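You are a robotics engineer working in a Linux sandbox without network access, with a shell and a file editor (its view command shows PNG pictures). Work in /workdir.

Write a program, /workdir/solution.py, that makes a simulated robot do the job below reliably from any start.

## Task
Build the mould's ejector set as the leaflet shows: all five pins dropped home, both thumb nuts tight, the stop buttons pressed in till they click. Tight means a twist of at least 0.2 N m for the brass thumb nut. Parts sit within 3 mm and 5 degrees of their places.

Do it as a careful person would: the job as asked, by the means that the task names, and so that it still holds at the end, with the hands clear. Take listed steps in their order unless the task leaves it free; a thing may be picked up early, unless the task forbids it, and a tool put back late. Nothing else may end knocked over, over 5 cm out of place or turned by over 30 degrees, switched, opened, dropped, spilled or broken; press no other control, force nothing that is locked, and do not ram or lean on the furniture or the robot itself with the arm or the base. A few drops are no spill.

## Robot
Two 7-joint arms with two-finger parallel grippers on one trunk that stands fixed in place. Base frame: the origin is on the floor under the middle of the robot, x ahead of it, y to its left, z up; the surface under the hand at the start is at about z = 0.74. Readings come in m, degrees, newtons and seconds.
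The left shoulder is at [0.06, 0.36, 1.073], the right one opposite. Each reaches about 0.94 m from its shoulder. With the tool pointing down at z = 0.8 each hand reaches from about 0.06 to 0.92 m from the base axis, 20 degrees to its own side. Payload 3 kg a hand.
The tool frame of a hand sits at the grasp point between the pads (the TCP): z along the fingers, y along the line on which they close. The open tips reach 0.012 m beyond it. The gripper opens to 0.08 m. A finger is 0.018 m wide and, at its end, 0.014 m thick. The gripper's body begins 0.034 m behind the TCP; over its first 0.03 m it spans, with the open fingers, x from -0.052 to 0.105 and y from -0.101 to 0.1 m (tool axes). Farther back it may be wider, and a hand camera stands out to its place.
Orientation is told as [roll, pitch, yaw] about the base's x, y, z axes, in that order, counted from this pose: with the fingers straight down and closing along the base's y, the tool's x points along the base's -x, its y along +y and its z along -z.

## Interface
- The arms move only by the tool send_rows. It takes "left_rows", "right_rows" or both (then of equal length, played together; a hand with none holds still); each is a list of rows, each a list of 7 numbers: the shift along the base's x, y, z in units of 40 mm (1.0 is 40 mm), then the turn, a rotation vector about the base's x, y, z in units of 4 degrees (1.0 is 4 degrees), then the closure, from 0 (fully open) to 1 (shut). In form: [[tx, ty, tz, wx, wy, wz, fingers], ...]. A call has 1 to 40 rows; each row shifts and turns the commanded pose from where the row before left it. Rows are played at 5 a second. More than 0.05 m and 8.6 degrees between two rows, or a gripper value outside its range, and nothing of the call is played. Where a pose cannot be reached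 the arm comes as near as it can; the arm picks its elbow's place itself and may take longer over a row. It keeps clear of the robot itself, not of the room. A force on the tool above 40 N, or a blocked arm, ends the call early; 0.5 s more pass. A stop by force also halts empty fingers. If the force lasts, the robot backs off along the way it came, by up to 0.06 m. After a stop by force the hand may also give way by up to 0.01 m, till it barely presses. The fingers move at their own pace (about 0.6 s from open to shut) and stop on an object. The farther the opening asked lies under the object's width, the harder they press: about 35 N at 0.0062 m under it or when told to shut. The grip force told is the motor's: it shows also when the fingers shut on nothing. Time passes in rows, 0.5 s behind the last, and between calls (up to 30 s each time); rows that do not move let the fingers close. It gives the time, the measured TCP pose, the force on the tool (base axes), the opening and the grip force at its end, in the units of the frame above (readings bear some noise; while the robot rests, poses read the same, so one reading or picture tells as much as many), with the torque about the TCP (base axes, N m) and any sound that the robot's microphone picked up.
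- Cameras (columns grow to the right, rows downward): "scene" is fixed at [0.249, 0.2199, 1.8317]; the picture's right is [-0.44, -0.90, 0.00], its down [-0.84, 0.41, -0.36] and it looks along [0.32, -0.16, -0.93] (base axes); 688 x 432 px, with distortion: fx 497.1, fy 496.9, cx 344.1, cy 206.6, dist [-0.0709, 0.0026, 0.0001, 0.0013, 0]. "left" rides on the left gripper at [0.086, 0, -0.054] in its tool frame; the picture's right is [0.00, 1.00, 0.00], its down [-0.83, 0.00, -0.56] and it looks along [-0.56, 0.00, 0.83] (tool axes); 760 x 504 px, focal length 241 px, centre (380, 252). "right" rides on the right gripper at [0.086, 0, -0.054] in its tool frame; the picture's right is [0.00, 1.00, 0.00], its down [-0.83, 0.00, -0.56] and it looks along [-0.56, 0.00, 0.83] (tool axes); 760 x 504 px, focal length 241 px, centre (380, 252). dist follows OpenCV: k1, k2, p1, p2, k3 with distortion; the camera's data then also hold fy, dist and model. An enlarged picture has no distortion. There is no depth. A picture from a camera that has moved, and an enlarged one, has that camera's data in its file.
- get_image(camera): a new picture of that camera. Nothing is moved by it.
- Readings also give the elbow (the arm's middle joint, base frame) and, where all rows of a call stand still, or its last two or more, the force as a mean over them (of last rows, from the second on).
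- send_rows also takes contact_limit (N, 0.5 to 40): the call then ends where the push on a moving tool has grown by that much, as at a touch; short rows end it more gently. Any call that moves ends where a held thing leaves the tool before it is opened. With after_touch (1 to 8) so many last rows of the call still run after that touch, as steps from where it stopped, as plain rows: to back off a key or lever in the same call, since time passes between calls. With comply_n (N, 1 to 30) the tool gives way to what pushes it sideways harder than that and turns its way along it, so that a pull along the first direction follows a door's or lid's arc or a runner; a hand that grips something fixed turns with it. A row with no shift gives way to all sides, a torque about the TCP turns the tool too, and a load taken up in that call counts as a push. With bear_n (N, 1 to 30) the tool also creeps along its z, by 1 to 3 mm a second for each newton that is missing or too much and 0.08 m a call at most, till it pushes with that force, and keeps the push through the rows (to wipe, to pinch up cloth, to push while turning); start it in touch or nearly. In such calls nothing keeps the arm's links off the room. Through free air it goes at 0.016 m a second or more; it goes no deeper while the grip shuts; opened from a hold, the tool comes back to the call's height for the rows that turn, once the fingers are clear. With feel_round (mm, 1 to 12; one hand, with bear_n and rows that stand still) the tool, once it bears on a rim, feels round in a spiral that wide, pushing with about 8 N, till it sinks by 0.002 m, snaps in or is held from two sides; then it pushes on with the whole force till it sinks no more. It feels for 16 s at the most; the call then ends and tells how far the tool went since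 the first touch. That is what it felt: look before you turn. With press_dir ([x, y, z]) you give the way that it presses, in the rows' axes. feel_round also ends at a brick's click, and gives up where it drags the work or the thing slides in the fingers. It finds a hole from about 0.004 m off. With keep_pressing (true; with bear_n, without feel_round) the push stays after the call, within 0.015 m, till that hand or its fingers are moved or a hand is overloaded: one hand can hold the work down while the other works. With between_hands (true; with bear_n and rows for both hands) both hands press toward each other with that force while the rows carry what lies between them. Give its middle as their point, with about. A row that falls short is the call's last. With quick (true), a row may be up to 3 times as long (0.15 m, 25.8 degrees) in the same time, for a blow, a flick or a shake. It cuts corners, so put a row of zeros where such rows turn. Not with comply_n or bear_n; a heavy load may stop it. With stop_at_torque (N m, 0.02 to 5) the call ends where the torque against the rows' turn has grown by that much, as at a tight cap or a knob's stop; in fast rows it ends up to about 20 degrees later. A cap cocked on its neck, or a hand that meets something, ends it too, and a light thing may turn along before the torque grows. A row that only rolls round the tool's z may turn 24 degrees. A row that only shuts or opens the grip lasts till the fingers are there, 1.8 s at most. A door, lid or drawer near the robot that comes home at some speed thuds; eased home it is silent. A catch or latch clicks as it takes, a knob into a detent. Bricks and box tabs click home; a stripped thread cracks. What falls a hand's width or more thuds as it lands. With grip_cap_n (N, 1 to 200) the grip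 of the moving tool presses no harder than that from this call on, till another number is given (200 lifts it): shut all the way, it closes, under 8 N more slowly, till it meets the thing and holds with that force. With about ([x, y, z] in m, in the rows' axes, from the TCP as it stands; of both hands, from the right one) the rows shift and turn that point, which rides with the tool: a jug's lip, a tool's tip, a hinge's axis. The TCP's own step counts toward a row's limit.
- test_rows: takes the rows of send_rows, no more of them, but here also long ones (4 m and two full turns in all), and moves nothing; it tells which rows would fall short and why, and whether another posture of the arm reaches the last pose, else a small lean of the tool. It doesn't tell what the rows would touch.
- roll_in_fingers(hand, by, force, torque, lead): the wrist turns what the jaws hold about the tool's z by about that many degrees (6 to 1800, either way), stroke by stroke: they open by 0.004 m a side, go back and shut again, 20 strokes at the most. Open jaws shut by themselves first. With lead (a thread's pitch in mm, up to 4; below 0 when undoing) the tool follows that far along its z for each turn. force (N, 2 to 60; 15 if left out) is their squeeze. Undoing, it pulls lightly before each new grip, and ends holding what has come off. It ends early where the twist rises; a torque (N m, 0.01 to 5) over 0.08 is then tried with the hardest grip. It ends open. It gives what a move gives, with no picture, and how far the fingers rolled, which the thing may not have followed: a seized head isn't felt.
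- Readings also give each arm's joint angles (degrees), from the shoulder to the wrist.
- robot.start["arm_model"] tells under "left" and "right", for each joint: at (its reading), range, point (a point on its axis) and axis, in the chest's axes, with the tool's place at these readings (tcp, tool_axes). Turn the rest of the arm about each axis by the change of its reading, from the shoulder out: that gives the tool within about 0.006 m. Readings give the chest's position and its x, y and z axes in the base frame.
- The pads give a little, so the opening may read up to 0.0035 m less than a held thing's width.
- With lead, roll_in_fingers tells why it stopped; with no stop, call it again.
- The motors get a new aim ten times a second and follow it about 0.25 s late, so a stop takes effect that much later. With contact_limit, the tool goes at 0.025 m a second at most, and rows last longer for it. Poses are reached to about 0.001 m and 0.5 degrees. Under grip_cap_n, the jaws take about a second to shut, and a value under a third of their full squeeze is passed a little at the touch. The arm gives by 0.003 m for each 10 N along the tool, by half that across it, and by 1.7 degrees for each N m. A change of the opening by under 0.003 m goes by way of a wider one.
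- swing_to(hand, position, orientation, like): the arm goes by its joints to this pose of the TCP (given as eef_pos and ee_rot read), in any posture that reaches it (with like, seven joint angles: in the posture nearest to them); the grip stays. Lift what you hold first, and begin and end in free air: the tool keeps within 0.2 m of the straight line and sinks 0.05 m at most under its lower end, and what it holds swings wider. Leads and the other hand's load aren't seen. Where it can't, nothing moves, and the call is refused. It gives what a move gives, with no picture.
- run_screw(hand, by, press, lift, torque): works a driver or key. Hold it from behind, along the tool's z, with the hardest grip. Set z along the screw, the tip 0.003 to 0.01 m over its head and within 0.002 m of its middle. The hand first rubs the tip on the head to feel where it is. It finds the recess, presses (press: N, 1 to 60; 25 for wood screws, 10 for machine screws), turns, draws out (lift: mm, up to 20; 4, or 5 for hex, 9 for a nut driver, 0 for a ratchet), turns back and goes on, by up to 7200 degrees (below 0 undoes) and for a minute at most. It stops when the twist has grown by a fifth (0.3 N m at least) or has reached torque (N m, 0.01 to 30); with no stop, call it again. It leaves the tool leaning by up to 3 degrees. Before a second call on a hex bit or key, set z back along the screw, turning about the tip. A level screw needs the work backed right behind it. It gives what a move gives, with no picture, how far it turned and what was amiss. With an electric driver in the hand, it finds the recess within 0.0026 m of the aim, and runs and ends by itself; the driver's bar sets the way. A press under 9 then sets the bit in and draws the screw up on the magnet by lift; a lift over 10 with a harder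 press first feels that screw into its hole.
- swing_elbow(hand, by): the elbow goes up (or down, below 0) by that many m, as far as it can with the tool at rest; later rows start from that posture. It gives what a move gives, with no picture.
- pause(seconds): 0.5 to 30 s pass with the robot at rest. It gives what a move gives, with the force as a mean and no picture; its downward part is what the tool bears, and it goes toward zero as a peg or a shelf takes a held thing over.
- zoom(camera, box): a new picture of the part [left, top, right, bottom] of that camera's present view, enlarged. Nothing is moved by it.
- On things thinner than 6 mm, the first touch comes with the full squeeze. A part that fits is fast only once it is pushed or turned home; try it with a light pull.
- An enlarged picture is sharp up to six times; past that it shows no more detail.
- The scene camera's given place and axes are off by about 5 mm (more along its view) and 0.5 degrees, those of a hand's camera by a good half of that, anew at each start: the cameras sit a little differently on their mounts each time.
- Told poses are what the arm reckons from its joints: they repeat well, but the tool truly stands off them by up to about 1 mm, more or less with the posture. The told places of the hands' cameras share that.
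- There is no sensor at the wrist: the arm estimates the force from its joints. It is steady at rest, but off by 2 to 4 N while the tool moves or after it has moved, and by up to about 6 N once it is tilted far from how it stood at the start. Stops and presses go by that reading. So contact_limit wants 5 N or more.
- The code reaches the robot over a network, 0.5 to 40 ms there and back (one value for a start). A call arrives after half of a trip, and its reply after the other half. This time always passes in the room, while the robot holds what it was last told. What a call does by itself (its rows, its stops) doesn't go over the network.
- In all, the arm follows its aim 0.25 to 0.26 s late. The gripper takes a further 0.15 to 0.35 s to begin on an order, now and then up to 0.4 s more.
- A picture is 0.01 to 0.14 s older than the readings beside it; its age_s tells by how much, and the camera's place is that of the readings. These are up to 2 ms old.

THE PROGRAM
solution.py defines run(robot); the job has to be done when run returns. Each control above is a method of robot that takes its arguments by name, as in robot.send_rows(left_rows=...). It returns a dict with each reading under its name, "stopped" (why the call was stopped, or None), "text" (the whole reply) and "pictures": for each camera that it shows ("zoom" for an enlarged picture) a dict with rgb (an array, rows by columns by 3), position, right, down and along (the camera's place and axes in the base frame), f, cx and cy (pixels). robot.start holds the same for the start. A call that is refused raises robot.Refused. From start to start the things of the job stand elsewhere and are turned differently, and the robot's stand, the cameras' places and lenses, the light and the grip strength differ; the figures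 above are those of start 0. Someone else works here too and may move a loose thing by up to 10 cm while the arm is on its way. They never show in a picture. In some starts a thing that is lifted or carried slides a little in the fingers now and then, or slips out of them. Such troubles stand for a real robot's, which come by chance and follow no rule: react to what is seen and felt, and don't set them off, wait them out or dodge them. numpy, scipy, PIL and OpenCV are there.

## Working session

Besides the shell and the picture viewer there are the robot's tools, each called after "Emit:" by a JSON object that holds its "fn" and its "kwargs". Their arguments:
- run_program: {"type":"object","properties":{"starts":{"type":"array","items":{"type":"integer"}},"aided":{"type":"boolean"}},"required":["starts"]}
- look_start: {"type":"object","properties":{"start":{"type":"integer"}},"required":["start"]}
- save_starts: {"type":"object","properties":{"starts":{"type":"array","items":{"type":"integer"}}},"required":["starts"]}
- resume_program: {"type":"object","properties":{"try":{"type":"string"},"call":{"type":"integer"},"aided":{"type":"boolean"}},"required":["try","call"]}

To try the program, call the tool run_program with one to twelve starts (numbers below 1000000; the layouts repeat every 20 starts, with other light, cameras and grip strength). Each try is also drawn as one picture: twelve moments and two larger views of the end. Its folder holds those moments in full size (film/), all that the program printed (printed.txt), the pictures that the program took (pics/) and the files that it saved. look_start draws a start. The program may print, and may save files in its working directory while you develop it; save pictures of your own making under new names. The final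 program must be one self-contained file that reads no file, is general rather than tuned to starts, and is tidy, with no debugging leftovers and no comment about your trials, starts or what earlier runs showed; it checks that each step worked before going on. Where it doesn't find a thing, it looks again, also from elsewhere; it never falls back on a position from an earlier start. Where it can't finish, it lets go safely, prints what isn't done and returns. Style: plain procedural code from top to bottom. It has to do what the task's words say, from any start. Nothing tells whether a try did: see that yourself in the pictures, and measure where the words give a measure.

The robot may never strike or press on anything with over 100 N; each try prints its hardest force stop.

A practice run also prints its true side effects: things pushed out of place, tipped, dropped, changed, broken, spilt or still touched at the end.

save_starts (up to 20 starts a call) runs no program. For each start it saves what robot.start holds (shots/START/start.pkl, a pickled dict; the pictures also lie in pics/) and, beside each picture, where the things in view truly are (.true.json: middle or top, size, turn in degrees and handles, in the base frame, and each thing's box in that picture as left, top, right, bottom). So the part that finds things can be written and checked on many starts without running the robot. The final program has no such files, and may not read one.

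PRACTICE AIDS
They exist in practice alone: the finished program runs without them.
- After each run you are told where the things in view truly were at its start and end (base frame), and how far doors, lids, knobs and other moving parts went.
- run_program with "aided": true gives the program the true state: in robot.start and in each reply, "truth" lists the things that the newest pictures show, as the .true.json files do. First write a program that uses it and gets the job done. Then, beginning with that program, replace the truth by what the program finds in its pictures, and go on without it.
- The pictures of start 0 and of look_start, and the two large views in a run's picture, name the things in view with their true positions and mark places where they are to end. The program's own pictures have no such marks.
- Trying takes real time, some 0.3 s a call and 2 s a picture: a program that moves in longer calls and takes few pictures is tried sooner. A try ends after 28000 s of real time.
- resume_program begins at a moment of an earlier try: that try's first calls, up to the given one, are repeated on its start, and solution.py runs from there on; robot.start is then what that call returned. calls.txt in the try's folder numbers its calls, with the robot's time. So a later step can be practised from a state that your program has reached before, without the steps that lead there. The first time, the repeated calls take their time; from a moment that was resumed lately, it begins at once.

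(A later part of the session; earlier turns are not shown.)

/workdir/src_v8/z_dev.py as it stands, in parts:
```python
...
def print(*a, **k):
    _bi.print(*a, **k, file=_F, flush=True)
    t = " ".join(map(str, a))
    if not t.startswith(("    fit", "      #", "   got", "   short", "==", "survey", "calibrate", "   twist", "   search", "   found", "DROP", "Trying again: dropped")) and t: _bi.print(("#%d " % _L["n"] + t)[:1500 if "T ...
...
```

View /workdir/runs/051_start141/film.png

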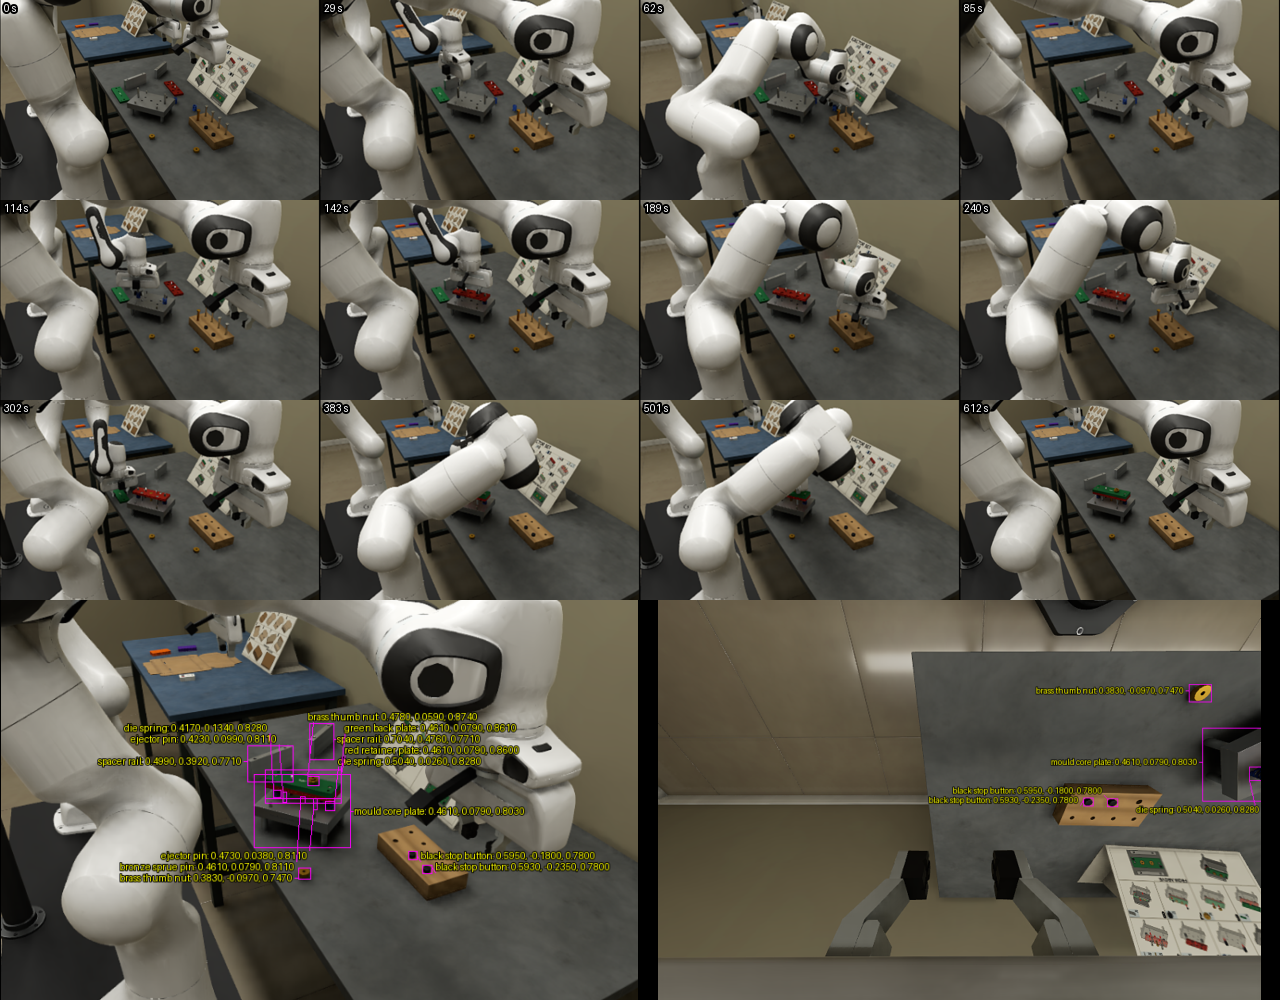

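```bash
cd /workdir; sed -n 215,290p runs/051_start141/calls.txt | tr '\n' ';' ; echo; cat src/b_hand.py | sed -n 1,200p
```

```text
215 302.3 s send_rows;216 303.6 s send_rows;217 303.6 s test_rows;218 307.0 s send_rows;219 307.0 s zoom;220 308.6 s send_rows;221 308.6 s zoom;222 309.9 s send_rows;223 310.9 s send_rows;224 313.4 s send_rows;225 314.9 s send_rows;226 316.4 s send_rows;227 316.5 s zoom;228 321.1 s send_rows;229 323.7 s send_rows;230 323.8 s zoom;231 324.3 s test_rows;232 326.0 s send_rows;233 326.0 s zoom;234 327.0 s send_rows;235 328.5 s send_rows;236 329.9 s send_rows;237 331.2 s send_rows;238 331.2 s test_rows;239 333.2 s send_rows;240 334.7 s send_rows;241 334.7 s zoom;242 336.9 s send_rows;243 336.9 s zoom;244 337.5 s test_rows;245 339.2 s send_rows;246 339.2 s zoom;247 340.2 s send_rows;248 341.8 s send_rows;249 343.1 s send_rows;250 344.4 s send_rows;251 344.4 s test_rows;252 348.2 s send_rows;253 348.2 s zoom;254 349.3 s send_rows;255 350.2 s send_rows;256 351.1 s send_rows;257 352.1 s send_rows;258 353.0 s send_rows;259 353.9 s send_rows;260 355.4 s send_rows;261 361.3 s send_rows;262 362.4 s send_rows;263 366.1 s send_rows;264 367.1 s send_rows;265 368.4 s send_rows;266 371.3 s send_rows;267 375.1 s send_rows;268 376.4 s send_rows;269 379.3 s send_rows;270 383.0 s send_rows;271 384.3 s send_rows;272 387.3 s send_rows;273 390.8 s send_rows;274 392.3 s send_rows;275 395.2 s send_rows;276 399.0 s send_rows;277 399.9 s send_rows;278 401.2 s send_rows;279 404.1 s send_rows;280 407.7 s send_rows;281 409.0 s send_rows;282 411.9 s send_rows;283 415.6 s send_rows;284 416.9 s send_rows;285 419.9 s send_rows;286 423.6 s send_rows;287 424.9 s send_rows;288 427.9 s send_rows;289 431.4 s send_rows;290 432.7 s send_rows;
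# ---------------------------------------------------------------- the hand and what is in its way

def hand_boxes(opening):
    """The hand as boxes in the tool's frame: pads, fingers, body, plug, camera and wrist."""
    half = opening / 2
    fingers = [(9, 14, -5, 12), (10.5, 19, -13, -5), (10.5, 25, -34, -13)]
    boxes = [((-x, min(s * half, s * (half + y)), z0), (x, max(s * half, s * (half + y)), z1))
             for x, y, z0, z1 in fingers for s in (-1, 1)]
    return boxes + [((-22, -103, -50), (22, 103, -34)), ((-27, -103, -70), (27, 103, -50)),
                    ((-32, -103, -125), (32, 103, -70)), ((-52, -18, -82), (-27, 18, -44)),
                    ((72, -16, -84), (112, 16, -46)), ((27, -16, -100), (72, 16, -60)),
                    ((-55, -55, -290), (55, 55, -105))]


def box_points(low, high, step):
    """Points on the surface of a box."""
    axes = [np.linspace(a, b, int(np.ceil((b - a) / step)) + 1) for a, b in zip(low, high)]
    grid = np.stack(np.meshgrid(*axes), -1).reshape(-1, 3)
    return grid[(np.isclose(grid, low) | np.isclose(grid, high)).any(1)]


@functools.lru_cache(maxsize=64)
def hand_points(opening):
    steps = [5] * 2 + [7] * 4 + [9, 18, 35, 10, 10, 20, 40]
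    return np.concatenate([box_points(*box, step) for box, step in zip(hand_boxes(opening), steps)])


def bounds(kind):
    length, width, height = SIZE[kind]
    return (-length / 2, -width / 2, 0), (length / 2, width / 2, height)


def around(kind, pose, margin=0):
    """The corners of a thing's box, grown sideways by a margin."""
    low, high = bounds(kind)
    return apply(pose, corners(np.subtract(low, (margin, margin, 0)), np.add(high, (margin, margin, 0))))


def summit(kind, pose):
    return around(kind, pose)[:, 2].max() + (STUD_TOP - RED_TOP if kind == "red" else 0)


def columns(kind, pose):
    """A thing as upright columns: x, y, yaw, half length, half width, corner radius, top, underside.

    The hand treats a column as reaching down to the table; the cameras can see in under it.
    """
    length, width, height = SIZE[kind]
    if not upright(pose):
        middle, (a, b), yaw = cv2.minAreaRect(around(kind, pose)[:, :2].astype(np.float32))
        return [(*middle, yaw, a / 2, b / 2, 0, summit(kind, pose), 0)]
    parts = [(0, 0, 0, 0, length / 2, height) if kind in ROUND else (0, 0, length / 2, width / 2, 0, height)]
    if kind == "leaflet":
        parts = [(0, 0, 214, 102 * (1 - k / 10), 0, 27 * (k + 1)) for k in range(10)]
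    if kind == "core":
        parts += [(x, y, 0, 0, 5, POST_TOP - TABLE) for x, y in POSTS] + [(x, y, 0, 0, 4, 87) for x, y in DOWELS]
    if kind == "red":
        parts += [(x, y, 0, 0, 3, 35) for x, y in STUDS]
    under = CORE_UNDERSIDE if kind == "core" or pose[2, 3] > CORE_UNDERSIDE else 0
    return [(*apply(pose, (x, y, 0))[:2], heading(pose), a, b, radius, pose[2, 3] + top, under)
            for x, y, a, b, radius, top in parts]


def in_slot(kind, slot):
    return world["things"]["rack"][0] @ frame(*slot, 31 if kind == "button" else 6)


def loose(kind):
    """The poses of the parts of a kind that still wait to be built in."""
    racked = world["racked"].get(kind, []) if world["things"]["rack"] else []
    return world["things"][kind] + [in_slot(kind, slot) for slot in racked]


def movables():
    """The loose parts that the hands may move about the table, as (kind, pose)."""
    return [(kind, pose) for kind in MOVABLE for pose in loose(kind)]


def wanted(kind):
    """How many things of a kind should lie about."""
    if kind in FIXTURES:
        return 1
    return sum(step[0] == kind and step not in world["built"] for step in STEPS)


def slot_under(kind, pose):
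    """The slot of the pin block that a part stands in, if any."""
    slots = RACK_SLOTS.get(kind, []) if world["things"]["rack"] and upright(pose) else []
    return next((slot for slot in slots if distance(in_slot(kind, slot)[:, 3], pose[:, 3]) < 5), None)


def forget(kind, pose):
    """Strikes a part off the list of those that lie about."""
    world["things"][kind] = [other for other in world["things"][kind] if not same_place(kind, other, pose)]
    if slot_under(kind, pose) in world["racked"].get(kind, []):
        world["racked"][kind].remove(slot_under(kind, pose))


def remember(kind, pose):
    forget(kind, pose)
    if slot_under(kind, pose):
        world["racked"][kind].append(slot_under(kind, pose))
    else:
        world["things"][kind].append(pose)


def move(kind, before, after):
    forget(kind, before)
    remember(kind, after)


def same_place(kind, a, b):
    return np.linalg.norm(middle_of(kind, a) - middle_of(kind, b)) < 15


def seat(place):
    return world["things"]["core"][0] @ frame(place[0], place[1], place[2] - TABLE)


def homes(kind):
    """Where a small part may sit in the pin block or on the set; a loose nut sits on the start of its thread."""
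    slots = [in_slot(kind, slot) for slot in RACK_SLOTS.get(kind, []) if world["things"]["rack"]]
    return slots + [frame(0, 0, HANDLING[kind]["drop"] * (step not in world["built"])) @ seat(step[1])
                    for step in STEPS if step[0] == kind and kind in HEADED]


def bodies():
    """Every thing known to be on the table or in the set, as (kind, pose)."""
    return ([(kind, pose) for kind in SIZE for pose in loose(kind)]
            + [(kind, seat(place)) for kind, place in world["built"]])


def obstacles(but=(), also=()):
    """The table and all known things as columns, without some (kind, pose) and with others added."""
    found = [(500, 0, 0, 2000, 2000, 0, TABLE, 0)]
    for kind, pose in bodies() + list(also):
        if not any(name == kind and same_place(kind, pose, other) for name, other in but):
            found += columns(kind, pose)
    return np.array(found, float)


def beyond(points, block):
    """How far each point is from a column; below zero inside it."""
    x, y, yaw, a, b, radius, top, _ = block
    cos, sin = np.cos(np.radians(yaw)), np.sin(np.radians(yaw))
    dx, dy, over = points[..., 0] - x, points[..., 1] - y, points[..., 2] - top
    u, v = abs(dx * cos + dy * sin) - a, abs(dy * cos - dx * sin) - b
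    side = np.hypot(np.maximum(u, 0), np.maximum(v, 0)) + np.minimum(np.maximum(u, v), 0) - radius
    return np.hypot(np.maximum(side, 0), np.maximum(over, 0)) + np.minimum(np.maximum(side, over), 0)


def gaps(points, blocks):
    """The least distance of the points from each column that is near them."""
    result = np.full(len(blocks), 99.0)
    reach = np.hypot(blocks[:, 3], blocks[:, 4]) + blocks[:, 5] + 30
    low, high = points.min(0), points.max(0)
    near = ((blocks[:, :2] > low[:2] - reach[:, None]) & (blocks[:, :2] < high[:2] + reach[:, None])).all(1)
    for i in np.flatnonzero(near & (blocks[:, 6] > low[2] - 30)):
        result[i] = beyond(points[points[:, 2] < blocks[i, 6] + 30], blocks[i]).min()
    return result


def ground_at(point, blocks):
    """The height of the highest column under or round a point."""
    return blocks[(gaps(np.array([[point[0], point[1], TABLE - 1]]), blocks) < 0) & (blocks[:, 7] < point[2]), 6].max()


def middle_yaw(hand, point):
    """The yaw at which the last wrist joint is in the middle of its range."""
    return np.degrees(np.arctan2(point[1] - 360 * SIDE[hand], point[0] - 60)) - 45 * SIDE[hand]


def pose_of(hand, tool):
    roll, pitch, yaw = Rotation.from_matrix((tool @ DOWN)[:3, :3]).as_euler("xyz", degrees=True)
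    middle = middle_yaw(hand, tool[:3, 3])
    return np.array([*tool[:3, 3], middle + wrap(yaw - middle), pitch, roll])


def tool_of(pose):
    return frame(*pose) @ DOWN


def lean(tool):
    return np.degrees(np.arccos(np.clip(-tool[2, 2], -1, 1)))


def strain(hand, tool):
    """A cost for how near the arm comes to the end of its reach, its fold or its wrist's turn."""
    wrist = apply(tool, (0, 0, -207)) - (60, 360 * SIDE[hand], 1073)
    along = wrist @ tool[:3, 2]
    stretch = np.hypot(np.sqrt(max(wrist @ wrist - along ** 2, 0)) - 88, along)
    twist = abs(pose_of(hand, tool)[3] - middle_yaw(hand, tool[:3, 3]))
    fold = np.hypot(wrist[0], wrist[1]) - 88 * abs(tool[2, 2])
    if stretch > 716 or twist > 145 or fold < 195:
        return np.inf
    return (max(stretch - 660, 0) / 15) ** 2 + (max(twist - 100, 0) / 15) ** 2 + (max(230 - fold, 0) / 8) ** 2


def pose_cost(hand, tool, points, blocks):
    """A cost for a pose of the hand: infinite if it cannot be taken, small if there is room all round."""
```

```bash
cd /workdir; cat dev/nut4.py; cat dev/nut3.py; sed -n 1,48p src/z_dev.py; grep -n "NUT_TURN" src/a_head.py
```

```text
import pickle,sys,glob,numpy as np,re
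rows=[]
for d in sorted(sum([glob.glob(p) for p in sys.argv[1:]],[])):
    try: L=pickle.load(open(d+'/log.pkl','rb'))
    except Exception: continue
    calls=[e for e in L['log'] if e[0]=='call' and e[2]=='send_rows']
    for hand in ('left','right'):
        yaw=np.array([c[4][hand+'_ee_rot'][2] for c in calls]); w=np.array([c[4][hand+'_width'] for c in calls])*1000
        T=np.array([c[4][hand+'_ft_torque'][2] for c in calls]); g=np.array([c[4][hand+'_grip_force'] for c in calls])
        dy=(np.diff(yaw)+180)%360-180
        i=0
        while i<len(dy)-18:
            if (abs(dy[i:i+4]+3)<1).all() and abs(dy[i+4])<1.5 and (abs(dy[i+5:i+17]+3)<1.5).all() and w[i+1]>30 and w[i+10]<27:
                o=T[i+1:i+5]; c=T[i+6:i+18]
                rows.append((g[i+10:i+18].mean(),o.mean(),*(c-o.mean()),*dy[i:i+4],*dy[i+5:i+17])); i+=17
            else: i+=1
R=np.array(rows); np.set_printoptions(precision=2,suppress=True,linewidth=170)
print(len(R))
for lo,hi in ((15,25),(25,30),(30,35),(35,40),(40,60)):
    m=(R[:,0]>=lo)&(R[:,0]<hi)
    if m.any(): print(lo,hi,m.sum(),'g %.1f'%R[m,0].mean(),'base %.2f'%R[m,1].mean(),R[m,2:14].mean(0),'late %.3f +- %.3f'%(R[m,8:14].mean(),R[m,8:14].mean(1).std()/np.sqrt(m.sum())),'\n    dy',R[m,14:].mean(0))
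mx=R[:,2:14].max(1)
for lo,hi in ((15,25),(25,30),(30,35),(35,40),(40,60)):
    m=(R[:,0]>=lo)&(R[:,0]<hi); print(lo,hi,np.sort(mx[m]).round(2))
print([(round(R[i,0]),round(mx[i],2),round(mx[i+1],2)) for i in range(len(R)-1) if mx[i]<0.2])
import pickle,sys,numpy as np
for run in sys.argv[1:]:
    L=pickle.load(open(f'/workdir/runs/{run}/log.pkl','rb')); tr={}
    for e in L['log']:
        if e[0]=='call':
            for x in e[4].get('truth',[]):
                if 'nut' in x['name'] and 0.872<x['centre'][2]<0.8812 and x['tilt']<2:
                    k=[q for q in tr if np.hypot(q[0]-x['centre'][0],q[1]-x['centre'][1])<0.01]
                    k=k[0] if k else tuple(x['centre'][:2]); tr.setdefault(k,[]).append((e[1],x['yaw'],x['centre'][2]))
    print(run,[(round(sum((a[1]-b[1]+30)%360-30 for a,b in zip(v,v[1:]))),v[-1][2]) for v in tr.values()])


# ================= development harness
import pickle as _pk, time as _time, traceback as _tb, copy as _copy
np.set_printoptions(precision=2, suppress=True, linewidth=170)
import builtins as _bi
_F = open("detail.txt", "w")
def print(*a, **k):
    _bi.print(*a, **k, file=_F, flush=True)
    t = " ".join(map(str, a))
    if not t.startswith(("    fit", "      #", "   got", "   short", "==", "survey", "calibrate", "   twist", "   search", "   found", "DROP", "Trying again: dropped")) and t: _bi.print(("#%d " % _L["n"] + t)[:1500 if "Traceback" in t else 170])
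_L = {"n": 0, "log": [], "snap": {}}
class _Robot:
    def __init__(s, r): s.r = r; s.start = r.start; s.Refused = r.Refused
    def __getattr__(s, name):
        def call(**k):
            _L["n"] += 1
            t0 = _time.time()
            out = getattr(s.r, name)(**k)
            _L.setdefault("wall", []).append((_L["n"], name, t0, _time.time(), out.get("clock")))
            extra = [l for l in out["text"].split("\n") if not l.startswith(("left", "right", "chest", "clock")) and l.strip()]
            if name in ("send_rows", "roll_in_fingers") and extra and not (len(extra) == 1 and "contact_limit" in k and "as much as was asked" in extra[0]):
                print("      #%d" % _L["n"], name, " | ".join(extra)[:260])
            _L["log"].append(("call", _L["n"], name, {a: b for a, b in k.items() if "rows" not in a}, {a: b for a, b in out.items() if a not in ("pictures", "arm_model")}))
            return out
        return call
_develop = develop
def develop(hand, picture, tool, opening):
    v = _develop(hand, picture, tool, opening); v["n"] = _L["n"]
    _L["log"].append(("view", _L["n"], hand, {k: x for k, x in picture.items() if k != "rgb"}, tool, opening, world["correction"][hand].copy(), world["balance"][hand]))
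    return v
_fit = fit
def fit(view, kind, pose, spans, about=None):
    t = _time.process_time(); out, share = _fit(view, kind, pose, spans, about)
    A = frame(*pose[:3, 3]) if about is None else about
    D = inverse(A) @ out @ inverse(pose) @ A
    if kind != "hole" and not _L.get("quiet"):
        print("    fit #%d %s%s" % (view["n"], kind, "" if about is None else " held"), D[:3, 3], Rotation.from_matrix(D[:3, :3]).as_euler("xyz", degrees=True), "share %.2f" % share, out[:3, 3].round(1), "%.1fs" % (_time.process_time() - t))
    if not _L.get("quiet"): _L["log"].append(("fit", view["n"], kind, pose, spans, about, (), out, share))
    return out, share
_calibrate = calibrate
def calibrate(hand):
    _calibrate(hand); print("calibrate", hand, world["correction"][hand])
_lower = lower
def lower(goal, high, low):
    hand = world["held"]["hand"]; end = holding_at(goal, low)[2]; out = _lower(goal, high, low)
    print("   short", round(pose_now(hand)[2] - end, 1), out); return out
_twist = resisting_twist
25:NUT_TURN = 6 * 360.0
```

```bash
cd /workdir; cat > solution.py <<'EOF'
import numpy as np
np.set_printoptions(precision=2, suppress=True, linewidth=200)
def run(robot):
    H="right"
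    def nut(r):
        return [(np.round(x['centre'],4).tolist(), round(x['yaw'],1)) for x in r.get('truth',[]) if 'nut' in x['name'] and x['centre'][2]>0.86]
    def play(rows,**k):
        return robot.send_rows(right_rows=rows,**k)
    def tw(a,step,c):
        n=int(np.ceil(abs(a)/step+1e-6)); return [[0,0,0,0,0,a/4/n,c]]*n
    r=robot.start
    print({k:r[k] for k in r if k.startswith(H)}, nut(r))
    O=1-36/80
    def test(tag):
        T=[];Y=[]
        for c,n in ((O,4),(1,12)):
            r=play([[0]*6+[c]]*3); T.append(r[H+"_ft_torque"][2])
            for _ in range(n):
                r=play(tw(-3,1.6,c)); T.append(r[H+"_ft_torque"][2]); Y.append(r[H+"_ee_rot"][2])
        print(tag,"yaw %.0f"%Y[0],"grip",r[H+"_grip_force"],"w",r[H+"_width"],np.array(T[:5]),np.array(T[5:]),"max-base %.2f"%(max(T[6:])-np.mean(T[1:5])), "F",r[H+"_contact_force"])
        r=play([[0]*6+[O]]*3)
        print("    ",nut(robot.get_image(camera=H)))
    for k in range(5):
        test("t%d"%k)
    play(tw(240,23,O))
    for k in range(3):
        test("u%d"%k)
    r=play(tw(48,23,O))
    for tq in (0.2,0.25,0.3):
        for by in (60,-60):
            pass
    r=robot.roll_in_fingers(hand=H,by=90,force=40,torque=0.25,lead=1.0)
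    print(r["text"]); print(nut(robot.get_image(camera=H)))
    r=robot.roll_in_fingers(hand=H,by=90,force=15,torque=0.3,lead=1.0)
    print(r["text"]); print(nut(robot.get_image(camera=H)))
EOF
```

```text
(no output)
```

Emit:
{"fn": "resume_program", "kwargs": {"try": "051_start141", "call": 301, "aided": true}}

```text
start 141: the program ran to its end; ended at 628 s after 166 calls; force stops 0; side effects: none; picture: runs/052_start141/film.png
truly, at the start (base frame, m): mould core plate middle [0.461, 0.079, 0.803], turned -51.0 degrees; ejector pin middle [0.647, -0.101, 0.79], turned -92.0 degrees; ejector pin middle [0.645, -0.151, 0.79], turned -92.0 degrees; ejector pin middle [0.644, -0.201, 0.79], turned -92.0 degrees; ejector pin middle [0.643, -0.251, 0.79], turned -92.0 degrees; bronze sprue pin middle [0.597, -0.115, 0.79], turned -92.0 degrees; die spring middle [0.664, 0.014, 0.755], turned -91.0 degrees; spacer rail middle [0.704, 0.476, 0.771], turned -140.0 degrees; die spring middle [0.612, 0.119, 0.755], turned 115.0 degrees; spacer rail middle [0.499, 0.392, 0.771], turned 17.0 degrees; red retainer plate middle [0.679, 0.264, 0.757], turned -96.0 degrees; green back plate middle [0.381, 0.321, 0.746], turned -91.0 degrees; brass thumb nut middle [0.504, -0.251, 0.747], turned 149.0 degrees; black stop button middle [0.595, -0.18, 0.78], turned -92.0 degrees; brass thumb nut middle [0.383, -0.097, 0.747], turned -160.0 degrees; black stop button middle [0.593, -0.235, 0.78], turned -92.0 degrees
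truly, at the end (base frame, m): mould core plate middle [0.461, 0.079, 0.803], turned -51.0 degrees; ejector pin middle [0.499, 0.059, 0.811], turned -125.0 degrees; ejector pin middle [0.422, 0.1, 0.811], turned -152.0 degrees; ejector pin middle [0.472, 0.038, 0.811], turned -74.0 degrees; ejector pin middle [0.448, 0.122, 0.811], turned -98.0 degrees; bronze sprue pin middle [0.46, 0.079, 0.811], turned 22.0 degrees; die spring middle [0.504, 0.026, 0.828], turned -94.0 degrees; spacer rail middle [0.704, 0.476, 0.771], turned -140.0 degrees; die spring middle [0.417, 0.134, 0.828], turned 115.0 degrees; spacer rail middle [0.499, 0.392, 0.771], turned 17.0 degrees; red retainer plate middle [0.461, 0.08, 0.86], turned -51.0 degrees; green back plate middle [0.461, 0.08, 0.861], turned -51.0 degrees; brass thumb nut middle [0.478, 0.059, 0.874], turned 81.0 degrees; black stop button middle [0.595, -0.18, 0.78], turned -92.0 degrees; brass thumb nut middle [0.383, -0.097, 0.747], turned -160.0 degrees; black stop button middle [0.593, -0.235, 0.78], turned -92.0 degrees
7.1 w 0.0241 [-0.2  -0.14 -0.08 -0.07 -0.13] [-0.14 -0.06 -0.08 -0.14 -0.16 -0.16 -0.1  -0.17 -0.15 -0.18 -0.23 -0.14 -0.13] max-base 0.05 F [0.6, -0.1, 2.0]
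     [([0.479, 0.059, 0.874], 9.0)]
u0 yaw -140 grip 27.0 w 0.0238 [-0.18 -0.32 -0.07 -0.15 -0.15] [-0.17 -0.22 -0.03 -0.03 -0.07 -0.2  -0.15 -0.14 -0.12 -0.1  -0.24 -0.14 -0.05] max-base 0.14 F [1.7, -0.7, 3.1]
     [([0.479, 0.058, 0.874], -26.0)]
u1 yaw 171 grip 27.2 w 0.0238 [-0.07 -0.19 -0.19 -0.12 -0.16] [-0.07 -0.19 -0.03 -0.22 -0.17 -0.06 -0.15 -0.07 -0.15 -0.17 -0.1  -0.14 -0.12] max-base 0.14 F [0.3, -0.6, 1.4]
     [([0.479, 0.058, 0.874], -62.0)]
u2 yaw 123 grip 26.3 w 0.0241 [-0.17 -0.24 -0.17 -0.16 -0.14] [-0.13 -0.07 -0.12 -0.07 -0.24 -0.27 -0.15 -0.15 -0.1  -0.12 -0.16 -0.13 -0.1 ] max-base 0.11 F [-0.1, -0.6, 0.5]
     [([0.479, 0.058, 0.874], -98.0)]
clock: 620.1
left_eef_pos: [0.43, 0.5204, 1.0792]
left_ee_rot: [0.2, 0.0, -0.1]
left_contact_force: [-0.2, 0.2, 0.1]
left_mean force: [-0.59, 0.21, 0.72]
left_ft_torque: [-0.11, -0.18, -0.01]
left_width: 0.0658
left_grip_force: 0.1
left_joint angles: [-15.3, -26.0, -7.4, 143.7, -3.9, 62.0, -20.3]
left_elbow: [-0.005, 0.353, 1.393]
right_eef_pos: [0.4793, 0.0587, 0.8812]
right_ee_rot: [0.4, 0.0, 36.3]
right_contact_force: [-0.9, -1.8, 1.1]
right_mean force: [-0.29, -0.5, 1.01]
right_ft_torque: [0.15, -0.15, -0.27]
right_width: 0.0377
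right_grip_force: 0.0
right_joint angles: [6.4, 29.0, 39.7, 117.1, -26.4, 42.9, 26.1]
right_elbow: [0.262, -0.284, 1.319]
chest position: [-0.0001, 0.0001, 1.0729]
chest axes: [[1.0, 0.0, 0.0], [0.0, 1.0, 0.0], [0.0, 0.0, 1.0]]
fingers rolled: 90.0
strokes: 2
[([0.479, 0.059, 0.874], 172.0)]
clock: 628.2
left_eef_pos: [0.43, 0.5204, 1.0792]
left_ee_rot: [0.2, 0.0, -0.1]
left_contact_force: [-1.5, -1.3, 0.9]
left_mean force: [-1.22, -0.82, 0.98]
left_ft_torque: [0.14, -0.21, -0.03]
left_width: 0.0658
left_grip_force: 0.0
left_joint angles: [-15.3, -26.0, -7.4, 143.7, -3.9, 62.0, -20.3]
left_elbow: [-0.005, 0.353, 1.393]
right_eef_pos: [0.4789, 0.0588, 0.8803]
right_ee_rot: [0.1, 0.5, -53.9]
right_contact_force: [1.1, -0.2, 1.2]
right_mean force: [1.08, -0.34, 1.39]
right_ft_torque: [0.22, 0.09, -0.19]
right_width: 0.038
right_grip_force: 0.0
right_joint angles: [30.0, 23.4, 15.2, 118.2, -8.7, 39.3, 104.5]
right_elbow: [0.221, -0.2419, 1.3311]
chest position: [-0.0001, 0.0001, 1.0729]
chest axes: [[1.0, 0.0, 0.0], [0.0, 1.0, 0.0], [0.0, 0.0, 1.0]]
fingers rolled: 90.0
strokes: 2
[([0.478, 0.059, 0.874], 81.0)]
```

```bash
cd /workdir; head -20 runs/052_start141/printed.txt | cut -c1-700; ls runs/052_start141/pics | tail; cd runs/051_start141/pics; ls *.png | tail -16; python3 - <<'EOF'
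from PIL import Image, ImageDraw
import glob
fs=sorted(glob.glob('*.png'))[-12:]
W=420;H=300
m=Image.new('RGB',(W*4,H*3))
for i,f in enumerate(fs):
    im=Image.open(f); im.thumbnail((W,H)); ImageDraw.Draw(im).text((3,3),f,fill='yellow'); m.paste(im,(W*(i%4),H*(i//4)))
m.save('/workdir/pics/m.png')
EOF
```

```text
{'right_eef_pos': [0.4785, 0.0587, 0.8809], 'right_ee_rot': [0.0, -0.3, -137.2], 'right_contact_force': [1.1, 0.2, 2.0], 'right_ft_torque': [0.05, 0.02, -0.05], 'right_width': 0.0359, 'right_grip_force': 0.1, 'right_joint angles': [-19.6, 58.5, 73.9, 113.0, -64.5, 65.2, -139.7], 'right_elbow': [0.3522, -0.3797, 1.2181], "right joints allow a turn about the tool's z of": [290.0, -70.0]} [([0.479, 0.058, 0.874], -170.0)]
t0 yaw -141 grip 26.8 w 0.0238 [-0.1  -0.07 -0.1  -0.08 -0.24] [-0.2  -0.08 -0.04 -0.04 -0.08  0.01 -0.11  0.06 -0.06 -0.12 -0.14 -0.19 -0.09] max-base 0.18 F [-0.4, 1.0, 0.2]
     [([0.479, 0.058, 0.874], 154.0)]
t1 yaw 171 grip 26.7 w 0.0239 [-0.03 -0.12 -0.14 -0.05 -0.11] [-0.1  -0.11 -0.18 -0.09 -0.11 -0.06 -0.09 -0.11 -0.12 -0.15 -0.18 -0.15 -0.17] max-base 0.04 F [-0.1, -0.1, 1.8]
     [([0.479, 0.058, 0.874], 118.0)]
t2 yaw 123 grip 26.8 w 0.0241 [-0.15 -0.17 -0.13 -0.08 -0.05] [-0.11 -0.23 -0.19 -0.1  -0.12 -0.28 -0.21 -0.07 -0.12 -0.12 -0.13 -0.23 -0.19] max-base 0.04 F [0.3, -0.4, 1.3]
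     [([0.479, 0.058, 0.874], 82.0)]
t3 yaw 75 grip 26.6 w 0.0237 [-0.22 -0.24 -0.09 -0.23 -0.13] [-0.12 -0.09 -0.18 -0.15 -0.04 -0.19 -0.24 -0.12 -0.12 -0.16 -0.2  -0.13 -0.24] max-base 0.13 F [1.5, 0.4, 1.7]
     [([0.479, 0.058, 0.874], 46.0)]
t4 yaw 27 grip 27.1 w 0.0241 [-0.2  -0.14 -0.08 -0.07 -0.13] [-0.14 -0.06 -0.08 -0.14 -0.16 -0.16 -0.1  -0.17 -0.15 -0.18 -0.23 -0.14 -0.13] max-base 0.05 F [0.6, -0.1, 2.0]
     [([0.479, 0.059, 0.874], 9.0)]
u0 yaw -140 grip 27.0 w 0.0238 [-0.18 -0.32 -0.07 -0.15 -0.15] [-0.17 -0.22 -0.03 -0.03 -0.07 -0.2  -0.15 -0.14 -0.12 -0.1  -0.24 -0.14 -0.05] max-base 0.14 F [1.7, -0.7, 3.1]
     [([0.479, 0.058, 0.874], -26.0)]
u1 yaw 171 grip 27.2 w 0.0238 [-0.07 -0.19 -0.19 -0.12 -0.16] [-0.07 -0.19 -0.03 -0.22 -0.17 -0.06 -0.15 -0.07 -0.15 -0.17 -0.1  -0.14 -0.12] max-base 0.14 F [0.3, -0.6, 1.4]
     [([0.479, 0.058, 0.874], -62.0)]
u2 yaw 123 grip 26.3 w 0.0241 [-0.17 -0.24 -0.17 -0.16 -0.14] [-0.13 -0.07 -0.12 -0.07 -0.24 -0.27 -0.15 -0.15 -0.1  -0.12 -0.16 -0.13 -0.1 ] max-base 0.11 F [-0.1, -0.6, 0.5]
     [([0.479, 0.058, 0.874], -98.0)]
clock: 620.1
left_eef_pos: [0.43, 0.5204, 1.0792]
left_ee_rot: [0.2, 0.0, -0.1]
468_right.json
468_right.png
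489_right.json
489_right.png
509_right.json
509_right.png
513_right.json
513_right.png
515_right.json
515_right.png
215_zoom.png
217_zoom.png
220_zoom.png
229_zoom.png
239_zoom.png
242_zoom.png
245_zoom.png
253_zoom.png
255_zoom.png
261_zoom.png
265_zoom.png
268_zoom.png
276_zoom.png
278_zoom.png
282_zoom.png
289_zoom.png
```

View /workdir/pics/m.png

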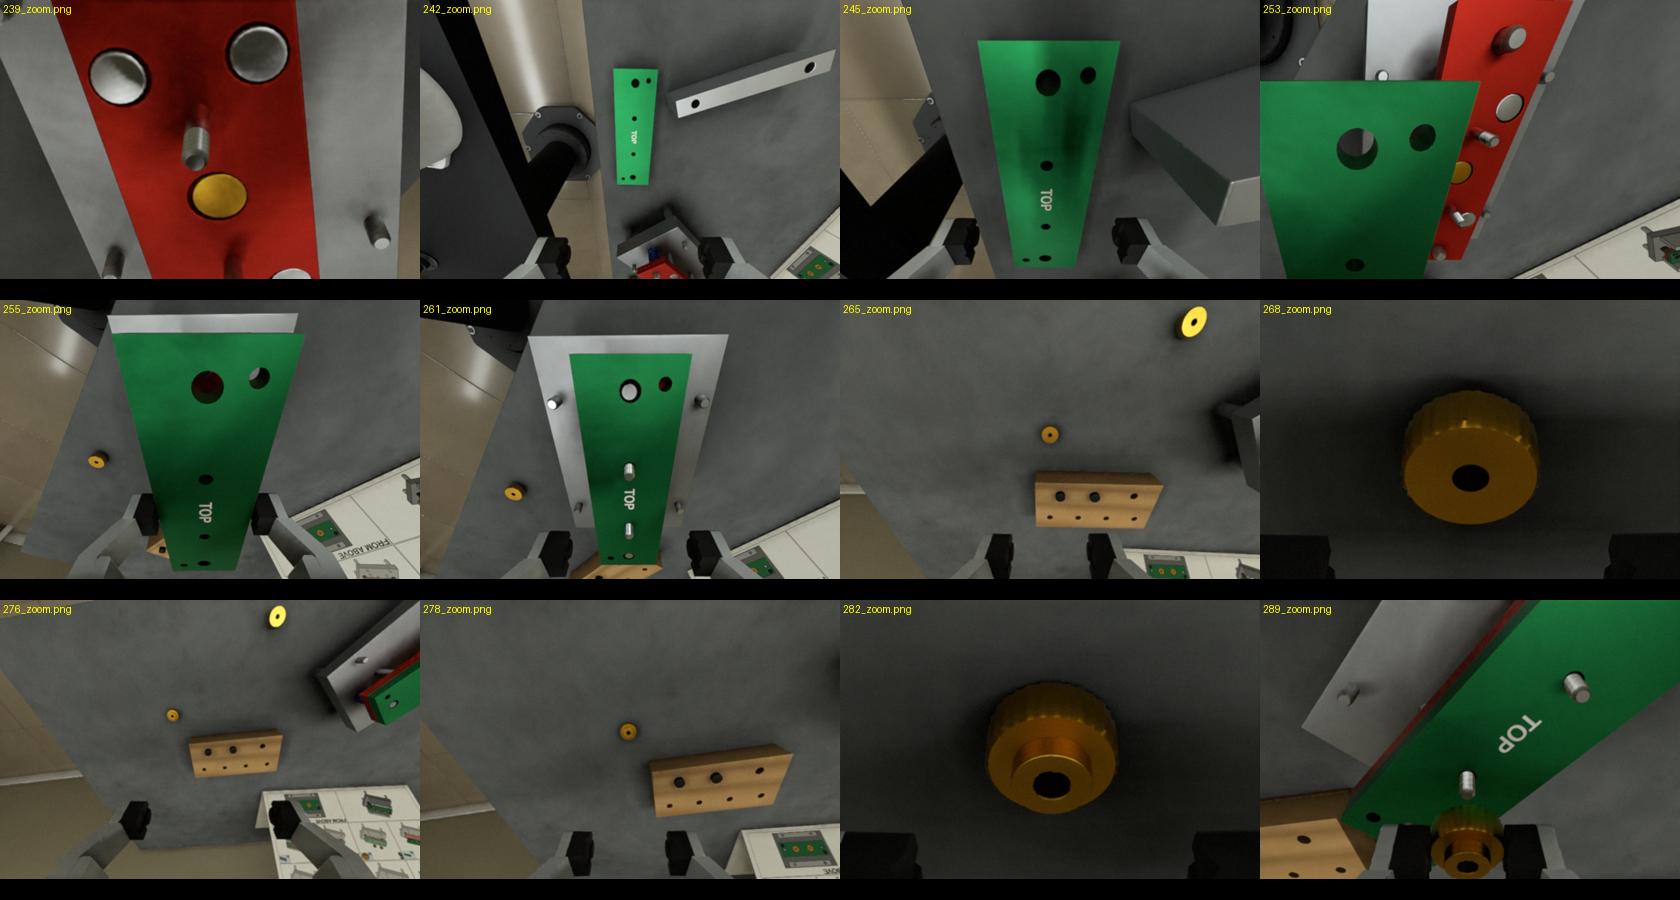

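```bash
cd /workdir; cat src/a_head.py; sed -n 278,420p src/d_work.py
```

```text
"""Builds the mould's ejector set: springs, red plate, pins, green plate, nuts, buttons, rails.

Lengths are in millimetres and angles in degrees. A part's frame lies at the middle of its
underside as it stands in the finished set, with x along its length. A hand's pose is
(x, y, z, yaw, pitch, roll), with the yaw counted on past 180 degrees as the wrist turns.
"""
import contextlib
import functools
import itertools
import re

import cv2
import numpy as np
from scipy.optimize import least_squares
from scipy.spatial.transform import Rotation

TABLE = 740.0
TABLE_LOW, TABLE_HIGH = np.array([150, -700]), np.array([1000, 700])
CORE_UNDERSIDE = TABLE + 53
CORE_TOP = TABLE + 73
RED_TOP = CORE_TOP + 42
GREEN_TOP = RED_TOP + 12
POST_TOP = CORE_TOP + 53
STUD_TOP = RED_TOP + 23
NUT_TURN = 6 * 360.0

# Places on the core plate and on the pin block, in their own frames.
POSTS = [(70, 0), (-70, 0)]
STUDS = [(27, 0), (-27, 0)]
PIN_HOLES = [(40, 17), (40, -17), (-40, 17), (-40, -17)]
BUTTON_HOLES = [(73, -16.5), (-73, 16.5)]
RAIL_LINES = [(0, 55), (0, -55)]
DOWELS = [(55, 55), (-55, 55), (55, -55), (-55, -55)]
RACK_SLOTS = {"pin": [(-75, 25), (-25, 25), (25, 25), (75, 25)],
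              "sprue": [(-60, -25)], "button": [(5, -25), (60, -25)]}

# Length, width and height of the things on the table.
SIZE = {"core": (190, 132, 73), "rack": (200, 96, 40), "red": (170, 54, 12), "green": (170, 54, 12),
        "rail": (150, 18, 62), "spring": (20, 20, 30), "nut": (25, 25, 15),
        "pin": (14, 14, 88), "sprue": (16, 16, 88), "button": (16, 16, 18), "leaflet": (420, 193, 265)}
ROUND = ("spring", "nut", "pin", "sprue", "button")
PINS = ("pin", "sprue")
PAINTED = ("spring", "red", "green")
FIXTURES = ("core", "rack")
MOVABLE = ("red", "green", "rail", "spring", "nut")
FREE_STANDING = FIXTURES + MOVABLE
LEEWAY = {"core": 90, "rack": 45}  # how far a fixture may be slid from where it stood

# A nut or a button is a round head on a thinner foot: radius, bottom and top of each.
HEADED = {"nut": [(7, 0, 5), (12.5, 5, 15)], "button": [(3, 0, 9), (8, 9, 18)]}

# The build in the leaflet's order: each part and where its frame ends up on the core plate.
STEPS = ([("spring", (x, y, CORE_TOP)) for x, y in POSTS] + [("red", (0, 0, RED_TOP - 12))]
         + [("pin", (x, y, RED_TOP - 88)) for x, y in PIN_HOLES] + [("sprue", (0, 0, RED_TOP - 88))]
         + [("green", (0, 0, RED_TOP))] + [("nut", (x, y, GREEN_TOP)) for x, y in STUDS]
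         + [("button", (x, y, GREEN_TOP - 9)) for x, y in BUTTON_HOLES]
         + [("rail", (x, y, CORE_TOP)) for x, y in RAIL_LINES])

# For each part: height of the grasp point over its frame, width held, opening to pick and to let go,
# the part that it is aimed by, how far over its seat it first meets its guide and is let go,
# and by how much the hand may stop short of that with the part in.
HANDLING = {"spring": dict(height=28, width=20, wide=38, loose=30, guide="core", entry=53, drop=0, slack=12),
            "red": dict(height=29, width=60, wide=78, loose=72, guide="core", entry=23, drop=0, slack=3),
            "pin": dict(height=73.5, width=8, wide=26, loose=22, guide="red", entry=88, drop=30, slack=5),
            "sprue": dict(height=73.5, width=10, wide=28, loose=23, guide="red", entry=88, drop=30, slack=5),
            "green": dict(height=15, width=54, wide=76, loose=66, guide="red", entry=23, drop=0, slack=3),
            "nut": dict(height=17, width=25, wide=42, loose=36, guide="green", entry=11, drop=6, slack=2.5),
            "button": dict(height=23.5, width=16, wide=32, loose=26, guide="green", entry=9, drop=0, slack=6),
            "rail": dict(height=61, width=18, wide=40, loose=25, guide="core", entry=14, drop=0, slack=3)}

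# The ways in which a thing may rest on something flat: pitch, roll, height of its middle.
# A part that is let go "tipping" falls on to its side.
RESTS = {kind: {"upright": (0, 0, height / 2)} for kind, (_, _, height) in SIZE.items()}
RESTS["spring"].update(lying=(90, 0, 10))
RESTS["rail"].update(lying=(0, 90, 9), on_end=(90, 0, 75))
RESTS["nut"].update(lying=(90, 0, 12.5), leaning=(41, 0, 10.1), on_head=(180, 0, 7.5), tipping=(100, 0, 13.6))
RESTS["button"].update(lying=(90, 0, 8), leaning=(57, 0, 6.7), on_head=(180, 0, 9), tipping=(108, 0, 10.4))

# Ways to take a part that has fallen over and to turn it: how far from its middle and, with the
# fingertips, over the ground the hand goes; the hand's yaw and pitch; the width held; and how far
# over its seat the part is then let go (None: it has to be set down and taken anew).
FALLEN = {("spring", "lying"): [(3, 1.5, 0, 45, 20, 10), (3, 1.5, 0, 35, 20, 10), (3, 1.5, 180, -24, 20, 10)],
          ("rail", "lying"): [(8, 2, 0, 35, 62, None), (6, 2, 180, -24, 62, None), (0, 2, 0, 0, 62, None)],
          ("rail", "on_end"): [(27, 66, 0, pitch, 18, None) for pitch in (45, 52, 59)] + [(0, 134, 0, 0, 18, None)],
          ("nut", "lying"): [(6, 2, 0, 45, 25, 6), (6, 2, 0, 35, 25, 6), (5, 2, 180, -24, 25, 6)],
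          ("nut", "leaning"): [(5, 3, 0, 35, 25, 6), (3, 4, 0, 20, 25, 6), (3, 4, 180, -20, 25, 6)],
          ("nut", "on_head"): [(4, 1.5, 0, 52, 25, None)],
          ("button", "lying"): [(11, 1.5, 0, 45, 16, 5), (10, 1.5, 0, 35, 16, 5), (9, 1.5, 180, -24, 16, 5)],
          ("button", "leaning"): [(9, 1.5, 0, 45, 16, 3), (7, 1.5, 0, 24, 16, 5), (7, 1.5, 180, -24, 16, 5)],
          ("button", "on_head"): [(4.5, 1.5, 0, 48, 16, None)]}

HANDS = ("left", "right")
SIDE = {"left": 1, "right": -1}
UNWOUND = [-23, -25, 0, 144, 0, 61, -23]  # joint angles of a parked arm with its elbow up
DOWN = np.diag([-1.0, 1.0, -1.0, 1.0])
CAMERA_AT = np.array([86.0, 0.0, -54.0])
CAMERA_AXES = np.array([[0, 1, 0], [-0.8266, 0, -0.5628], [-0.5628, 0, 0.8266]])
LENS = {"f": 241.0, "cx": 380.0, "cy": 252.0}

world = {}


class Trouble(Exception):
    """A step cannot be finished."""


class Mishap(Exception):
    """One attempt at a step failed; it can be tried again."""


# ---------------------------------------------------------------- frames

def frame(x, y, z, yaw=0.0, pitch=0.0, roll=0.0):
    out = np.eye(4)
    out[:3, :3] = Rotation.from_euler("xyz", [roll, pitch, yaw], degrees=True).as_matrix()
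    out[:3, 3] = x, y, z
    return out


def apply(pose, points):
    return np.asarray(points, float) @ pose[:3, :3].T + pose[:3, 3]


def inverse(pose):
    return np.linalg.inv(pose)


def heading(pose):
    return np.degrees(np.arctan2(pose[1, 0], pose[0, 0]))


def wrap(angle, period=360.0):
    return (angle + period / 2) % period - period / 2


def distance(a, b):
    return float(np.hypot(a[0] - b[0], a[1] - b[1]))


def compass(count):
    """So many directions all round, as columns."""
    angles = np.arange(count) * 2 * np.pi / count
    return np.array([np.cos(angles), np.sin(angles)])


def corners(low, high):
    return np.array(list(itertools.product(*zip(low, high))), float)


def middle_of(kind, pose):
    return apply(pose, (0, 0, SIZE[kind][2] / 2))


def about_middle(kind, x, y, z, yaw=0.0, pitch=0.0, roll=0.0):
    """The pose of a part that has its middle at x, y, z."""
    return frame(x, y, z, yaw, pitch, roll) @ frame(0, 0, -SIZE[kind][2] / 2)


def resting(kind, rest, x, y, ground, yaw):
    pitch, roll, height = RESTS[kind][rest]
    return about_middle(kind, x, y, ground + height, yaw, pitch, roll)


def twins(kind, pose):
    """All the poses that a part could as well be said to have, since it looks the same so turned."""
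    flips = (0, 180) if kind in ("spring", "rail") else (0,)
    turns = range(0, 360, 10 if kind in ROUND else 180)
    return [pose @ about_middle(kind, 0, 0, SIZE[kind][2] / 2, turn, 0, flip) for flip in flips for turn in turns]


def rest_of(kind, pose):
    """Which of a part's rests a pose is nearest to."""
    ups = np.array([twin[2, :3] for twin in twins(kind, pose)])
    return max(RESTS[kind], key=lambda rest: (ups @ resting(kind, rest, 0, 0, 0, 0)[2, :3]).max())


def upright(pose):
    return pose[2, 2] > 0.9995


            opening = 0 if turn % 180 else round(np.clip(2 * broad - 34, 0, 48))
            tool = tool_of([0, 0, tips + tip_depth(pitch), own[2] + 90 * side + turn, pitch, 0])
            points = hand_points(opening)
            front = max(point @ line for point in apply(tool, points) if point[2] < own[6])
            tool = frame(*((*own[:2], 0) - (deep + front + 5) * line)) @ tool
            cost = pose_cost(hand, tool, points, blocks) if front < 30 else np.inf
            if cost < np.inf:
                cost = max(cost, pose_cost(hand, frame(*9 * line) @ tool, points, beside)) + turn % 180 / 3
            for far in range(18, room, 25):
                if cost < np.inf and distance(pose[:3, 3] + far * line, origin) < LEEWAY.get(kind, np.inf):
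                    cost = max(cost, pose_cost(hand, frame(*(far + 5) * line) @ tool, points, ahead)) + 1
                    found.append(dict(cost=cost, kind=kind, pose=pose, hand=hand, tool=tool, opening=opening,
                                      line=line, far=far))
    best = {(tuple(push["line"]), push["far"]): push for push in sorted(found, key=lambda push: -push["cost"])}
    return [push for push in best.values() if push["cost"] < np.inf]


def spacing(pose):
    return sum(min(distance(pose[:, 3], other[:, 3]), 250) for name in FIXTURES for other in loose(name))


def push_to_make_room(kind, pose, goal):
    """The best push, of a part or of a fixture that hems it in, after which it can be taken or has more room."""
    things = [(name, other) for name in FIXTURES for other in loose(name) if distance(other[:, 3], pose[:, 3]) < 280]
    if kind not in ROUND and around(kind, pose)[:, 2].min() < TABLE + 3:
        things.append((kind, pose))
    options, before = [], spacing(pose)
    for name, other in things:
        for push in pushes(name, other):
            after = frame(*push["far"] * push["line"]) @ other
            part = after if name == kind else pose
            move(name, other, after)
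            gain = spacing(part) - before
            way = way_for(kind, part, goal)
            move(name, after, other)
            if way or gain > 12:
                left = 1000 - 5 * gain if way is None else way["cost"] + 40 * way["detours"]
                options.append((push["cost"] + left + 30 * (name in FIXTURES), push))
    if not options:
        raise Trouble("there is no room to take the %s" % kind)
    return min(options, key=lambda option: option[0])[1]


# ---------------------------------------------------------------- taking a part

def inspect(kind, pose, way):
    """Looks down on a part and what stands round it; returns its exact pose."""
    point = np.r_[middle_of(kind, pose)[:2], summit(kind, pose)]
    hand = way["hand"] if way else hand_for(point)
    world["closure"][hand] = 1 - HANDLING[kind]["wide"] / 80
    view = look_down(hand, point, max(TABLE + 215, point[2] + 110), way["yaw"] if way else None)
    if view is None:
        world["failed"].append((hand, tool_now(hand)))
        forget(kind, pose)
        world["lost_at"] = point
        raise Mishap("the %s hand found no place to look at the %s from" % (hand, kind))
    slot = slot_under(kind, pose)
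    notice(view)
    if slot:
        rack = refine(view, "rack", world["things"]["rack"][0], 6)
        if rack is not None:
            world["things"]["rack"] = [rack]
        pose = in_slot(kind, slot)
    return confirm(view, kind, pose, 8 if not slot else 4 if kind in PINS else 2)


def centred(grip, kind):
    """A part's pose in the tool's frame once the pads have pushed it to the middle and squared it."""
    across = grip[1, :3]
    across = across * ((1, 1, 0) if kind in ROUND and abs(across[2]) < 0.7 else abs(across) == abs(across).max())
    square = np.eye(4)
    square[:3, :3] = Rotation.from_rotvec(np.cross(grip[:3, :3] @ across, (0, 1, 0))).as_matrix()
    middle = middle_of(kind, grip)
    return frame(middle[0], 0, middle[2]) @ square @ frame(*-middle) @ grip


def take(way):
    """Grips a part as planned and lifts it."""
    hand, kind, pose = way["hand"], way["kind"], way["pose"]
    blocks, top = obstacles(but=[(kind, pose)]), summit(kind, pose)
    pose = first_in_reach(hand, twins(kind, pose), way["tool"], way["wide"], blocks)
    world["closure"][hand] = 1 - way["wide"] / 80
    travel(hand, raised(pose_of(hand, pose @ way["tool"]), top + 30))
    view = look(hand, around(kind, pose, 10))
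    if unhidden(view["at"], [*middle_of(kind, pose)[:2], top], blocks).all():
        pose = confirm(view, kind, way["pose"], 3) @ inverse(way["pose"]) @ pose
    target, world["doubted"] = pose_of(hand, pose @ way["tool"]), np.zeros(3)
    glide(hand, raised(target, top + 18))
    settle(hand, raised(target, top + 18), within=0.6)
    touched = not glide(hand, target, step=5, contact_limit=8)
    if pose_now(hand)[2] < target[2] + 2.5:
        if touched:
            glide(hand, raised(pose_now(hand), pose_now(hand)[2] + 1))
        set_opening(hand, 0)
    if not way["least"] < opening_now(hand) < way["width"] + 2:
        world["failed"].append((hand, tool_of(target)))
        set_opening(hand, way["wide"])
        glide(hand, raised(pose_now(hand), top + 40))
        raise Mishap("the fingers did not get hold of the %s" % kind)
    forget(kind, way["pose"])
    world["held"] = dict(way, pose=pose, grip=centred(inverse(tool_now(hand)) @ pose, kind))
    glide(hand, raised(pose_now(hand), pose_now(hand)[2] + (48 if kind in PINS else 25)), step=12)


def shove(push):
    """Slides a thing along the table as planned."""
    hand, kind, line = push["hand"], push["kind"], np.r_[push["line"], 0, 0, 0]
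    first_in_reach(hand, [np.eye(4)], push["tool"], push["opening"], obstacles())
    start = pose_of(hand, push["tool"])
    world["closure"][hand] = 1 - push["opening"] / 80
    travel(hand, raised(start, summit(kind, push["pose"]) + 30))
    end = start + (push["far"] + 5) * line
    beside = glide(hand, start, step=3, contact_limit=8)
    if not (beside and glide(hand, start + 15 * line, step=2) and glide(hand, end, step=4)):
        world["failed"].append((hand, push["tool"]))
    if beside:
        moved = max((pose_now(hand) - start) @ line - 5, 0)
        move(kind, push["pose"], frame(*moved * push["line"]) @ push["pose"])
        world["pushed_from"].setdefault(kind, push["pose"])
        glide(hand, pose_now(hand) - min(moved + 5, 15) * line, step=4)
    glide(hand, raised(pose_now(hand), start[2] + 100), step=12)
    if kind == "core":
        locate_set(hand)


def fetch(kind, goal):
    """Finds a part of this kind and takes it; says whether it holds it for the set, or had to move something first."""
    if winding(world["busy"]) > 50:
        park(world["busy"])
    if len(loose(kind)) < wanted(kind):
        search(kind)
    if not loose(kind):
        raise Trouble("no %s is to be seen" % kind)
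    options = [(way_for(kind, pose, goal), pose) for pose in loose(kind)]
    options.sort(key=lambda option: np.inf if option[0] is None else option[0]["cost"])
    del options[wanted(kind):]
    if kind == "rail":  # a rail in the set could shut the other one in
        options.sort(key=lambda option: (not shut_in(option[1], STEPS[:-2]), not shut_in(option[1], STEPS)))
    pose = inspect(kind, options[0][1], options[0][0])
    way = way_for(kind, pose, goal) or way_to_make_room(kind, pose, goal)
    if way is None:
        shove(push_to_make_room(kind, pose, goal))
        return False
```

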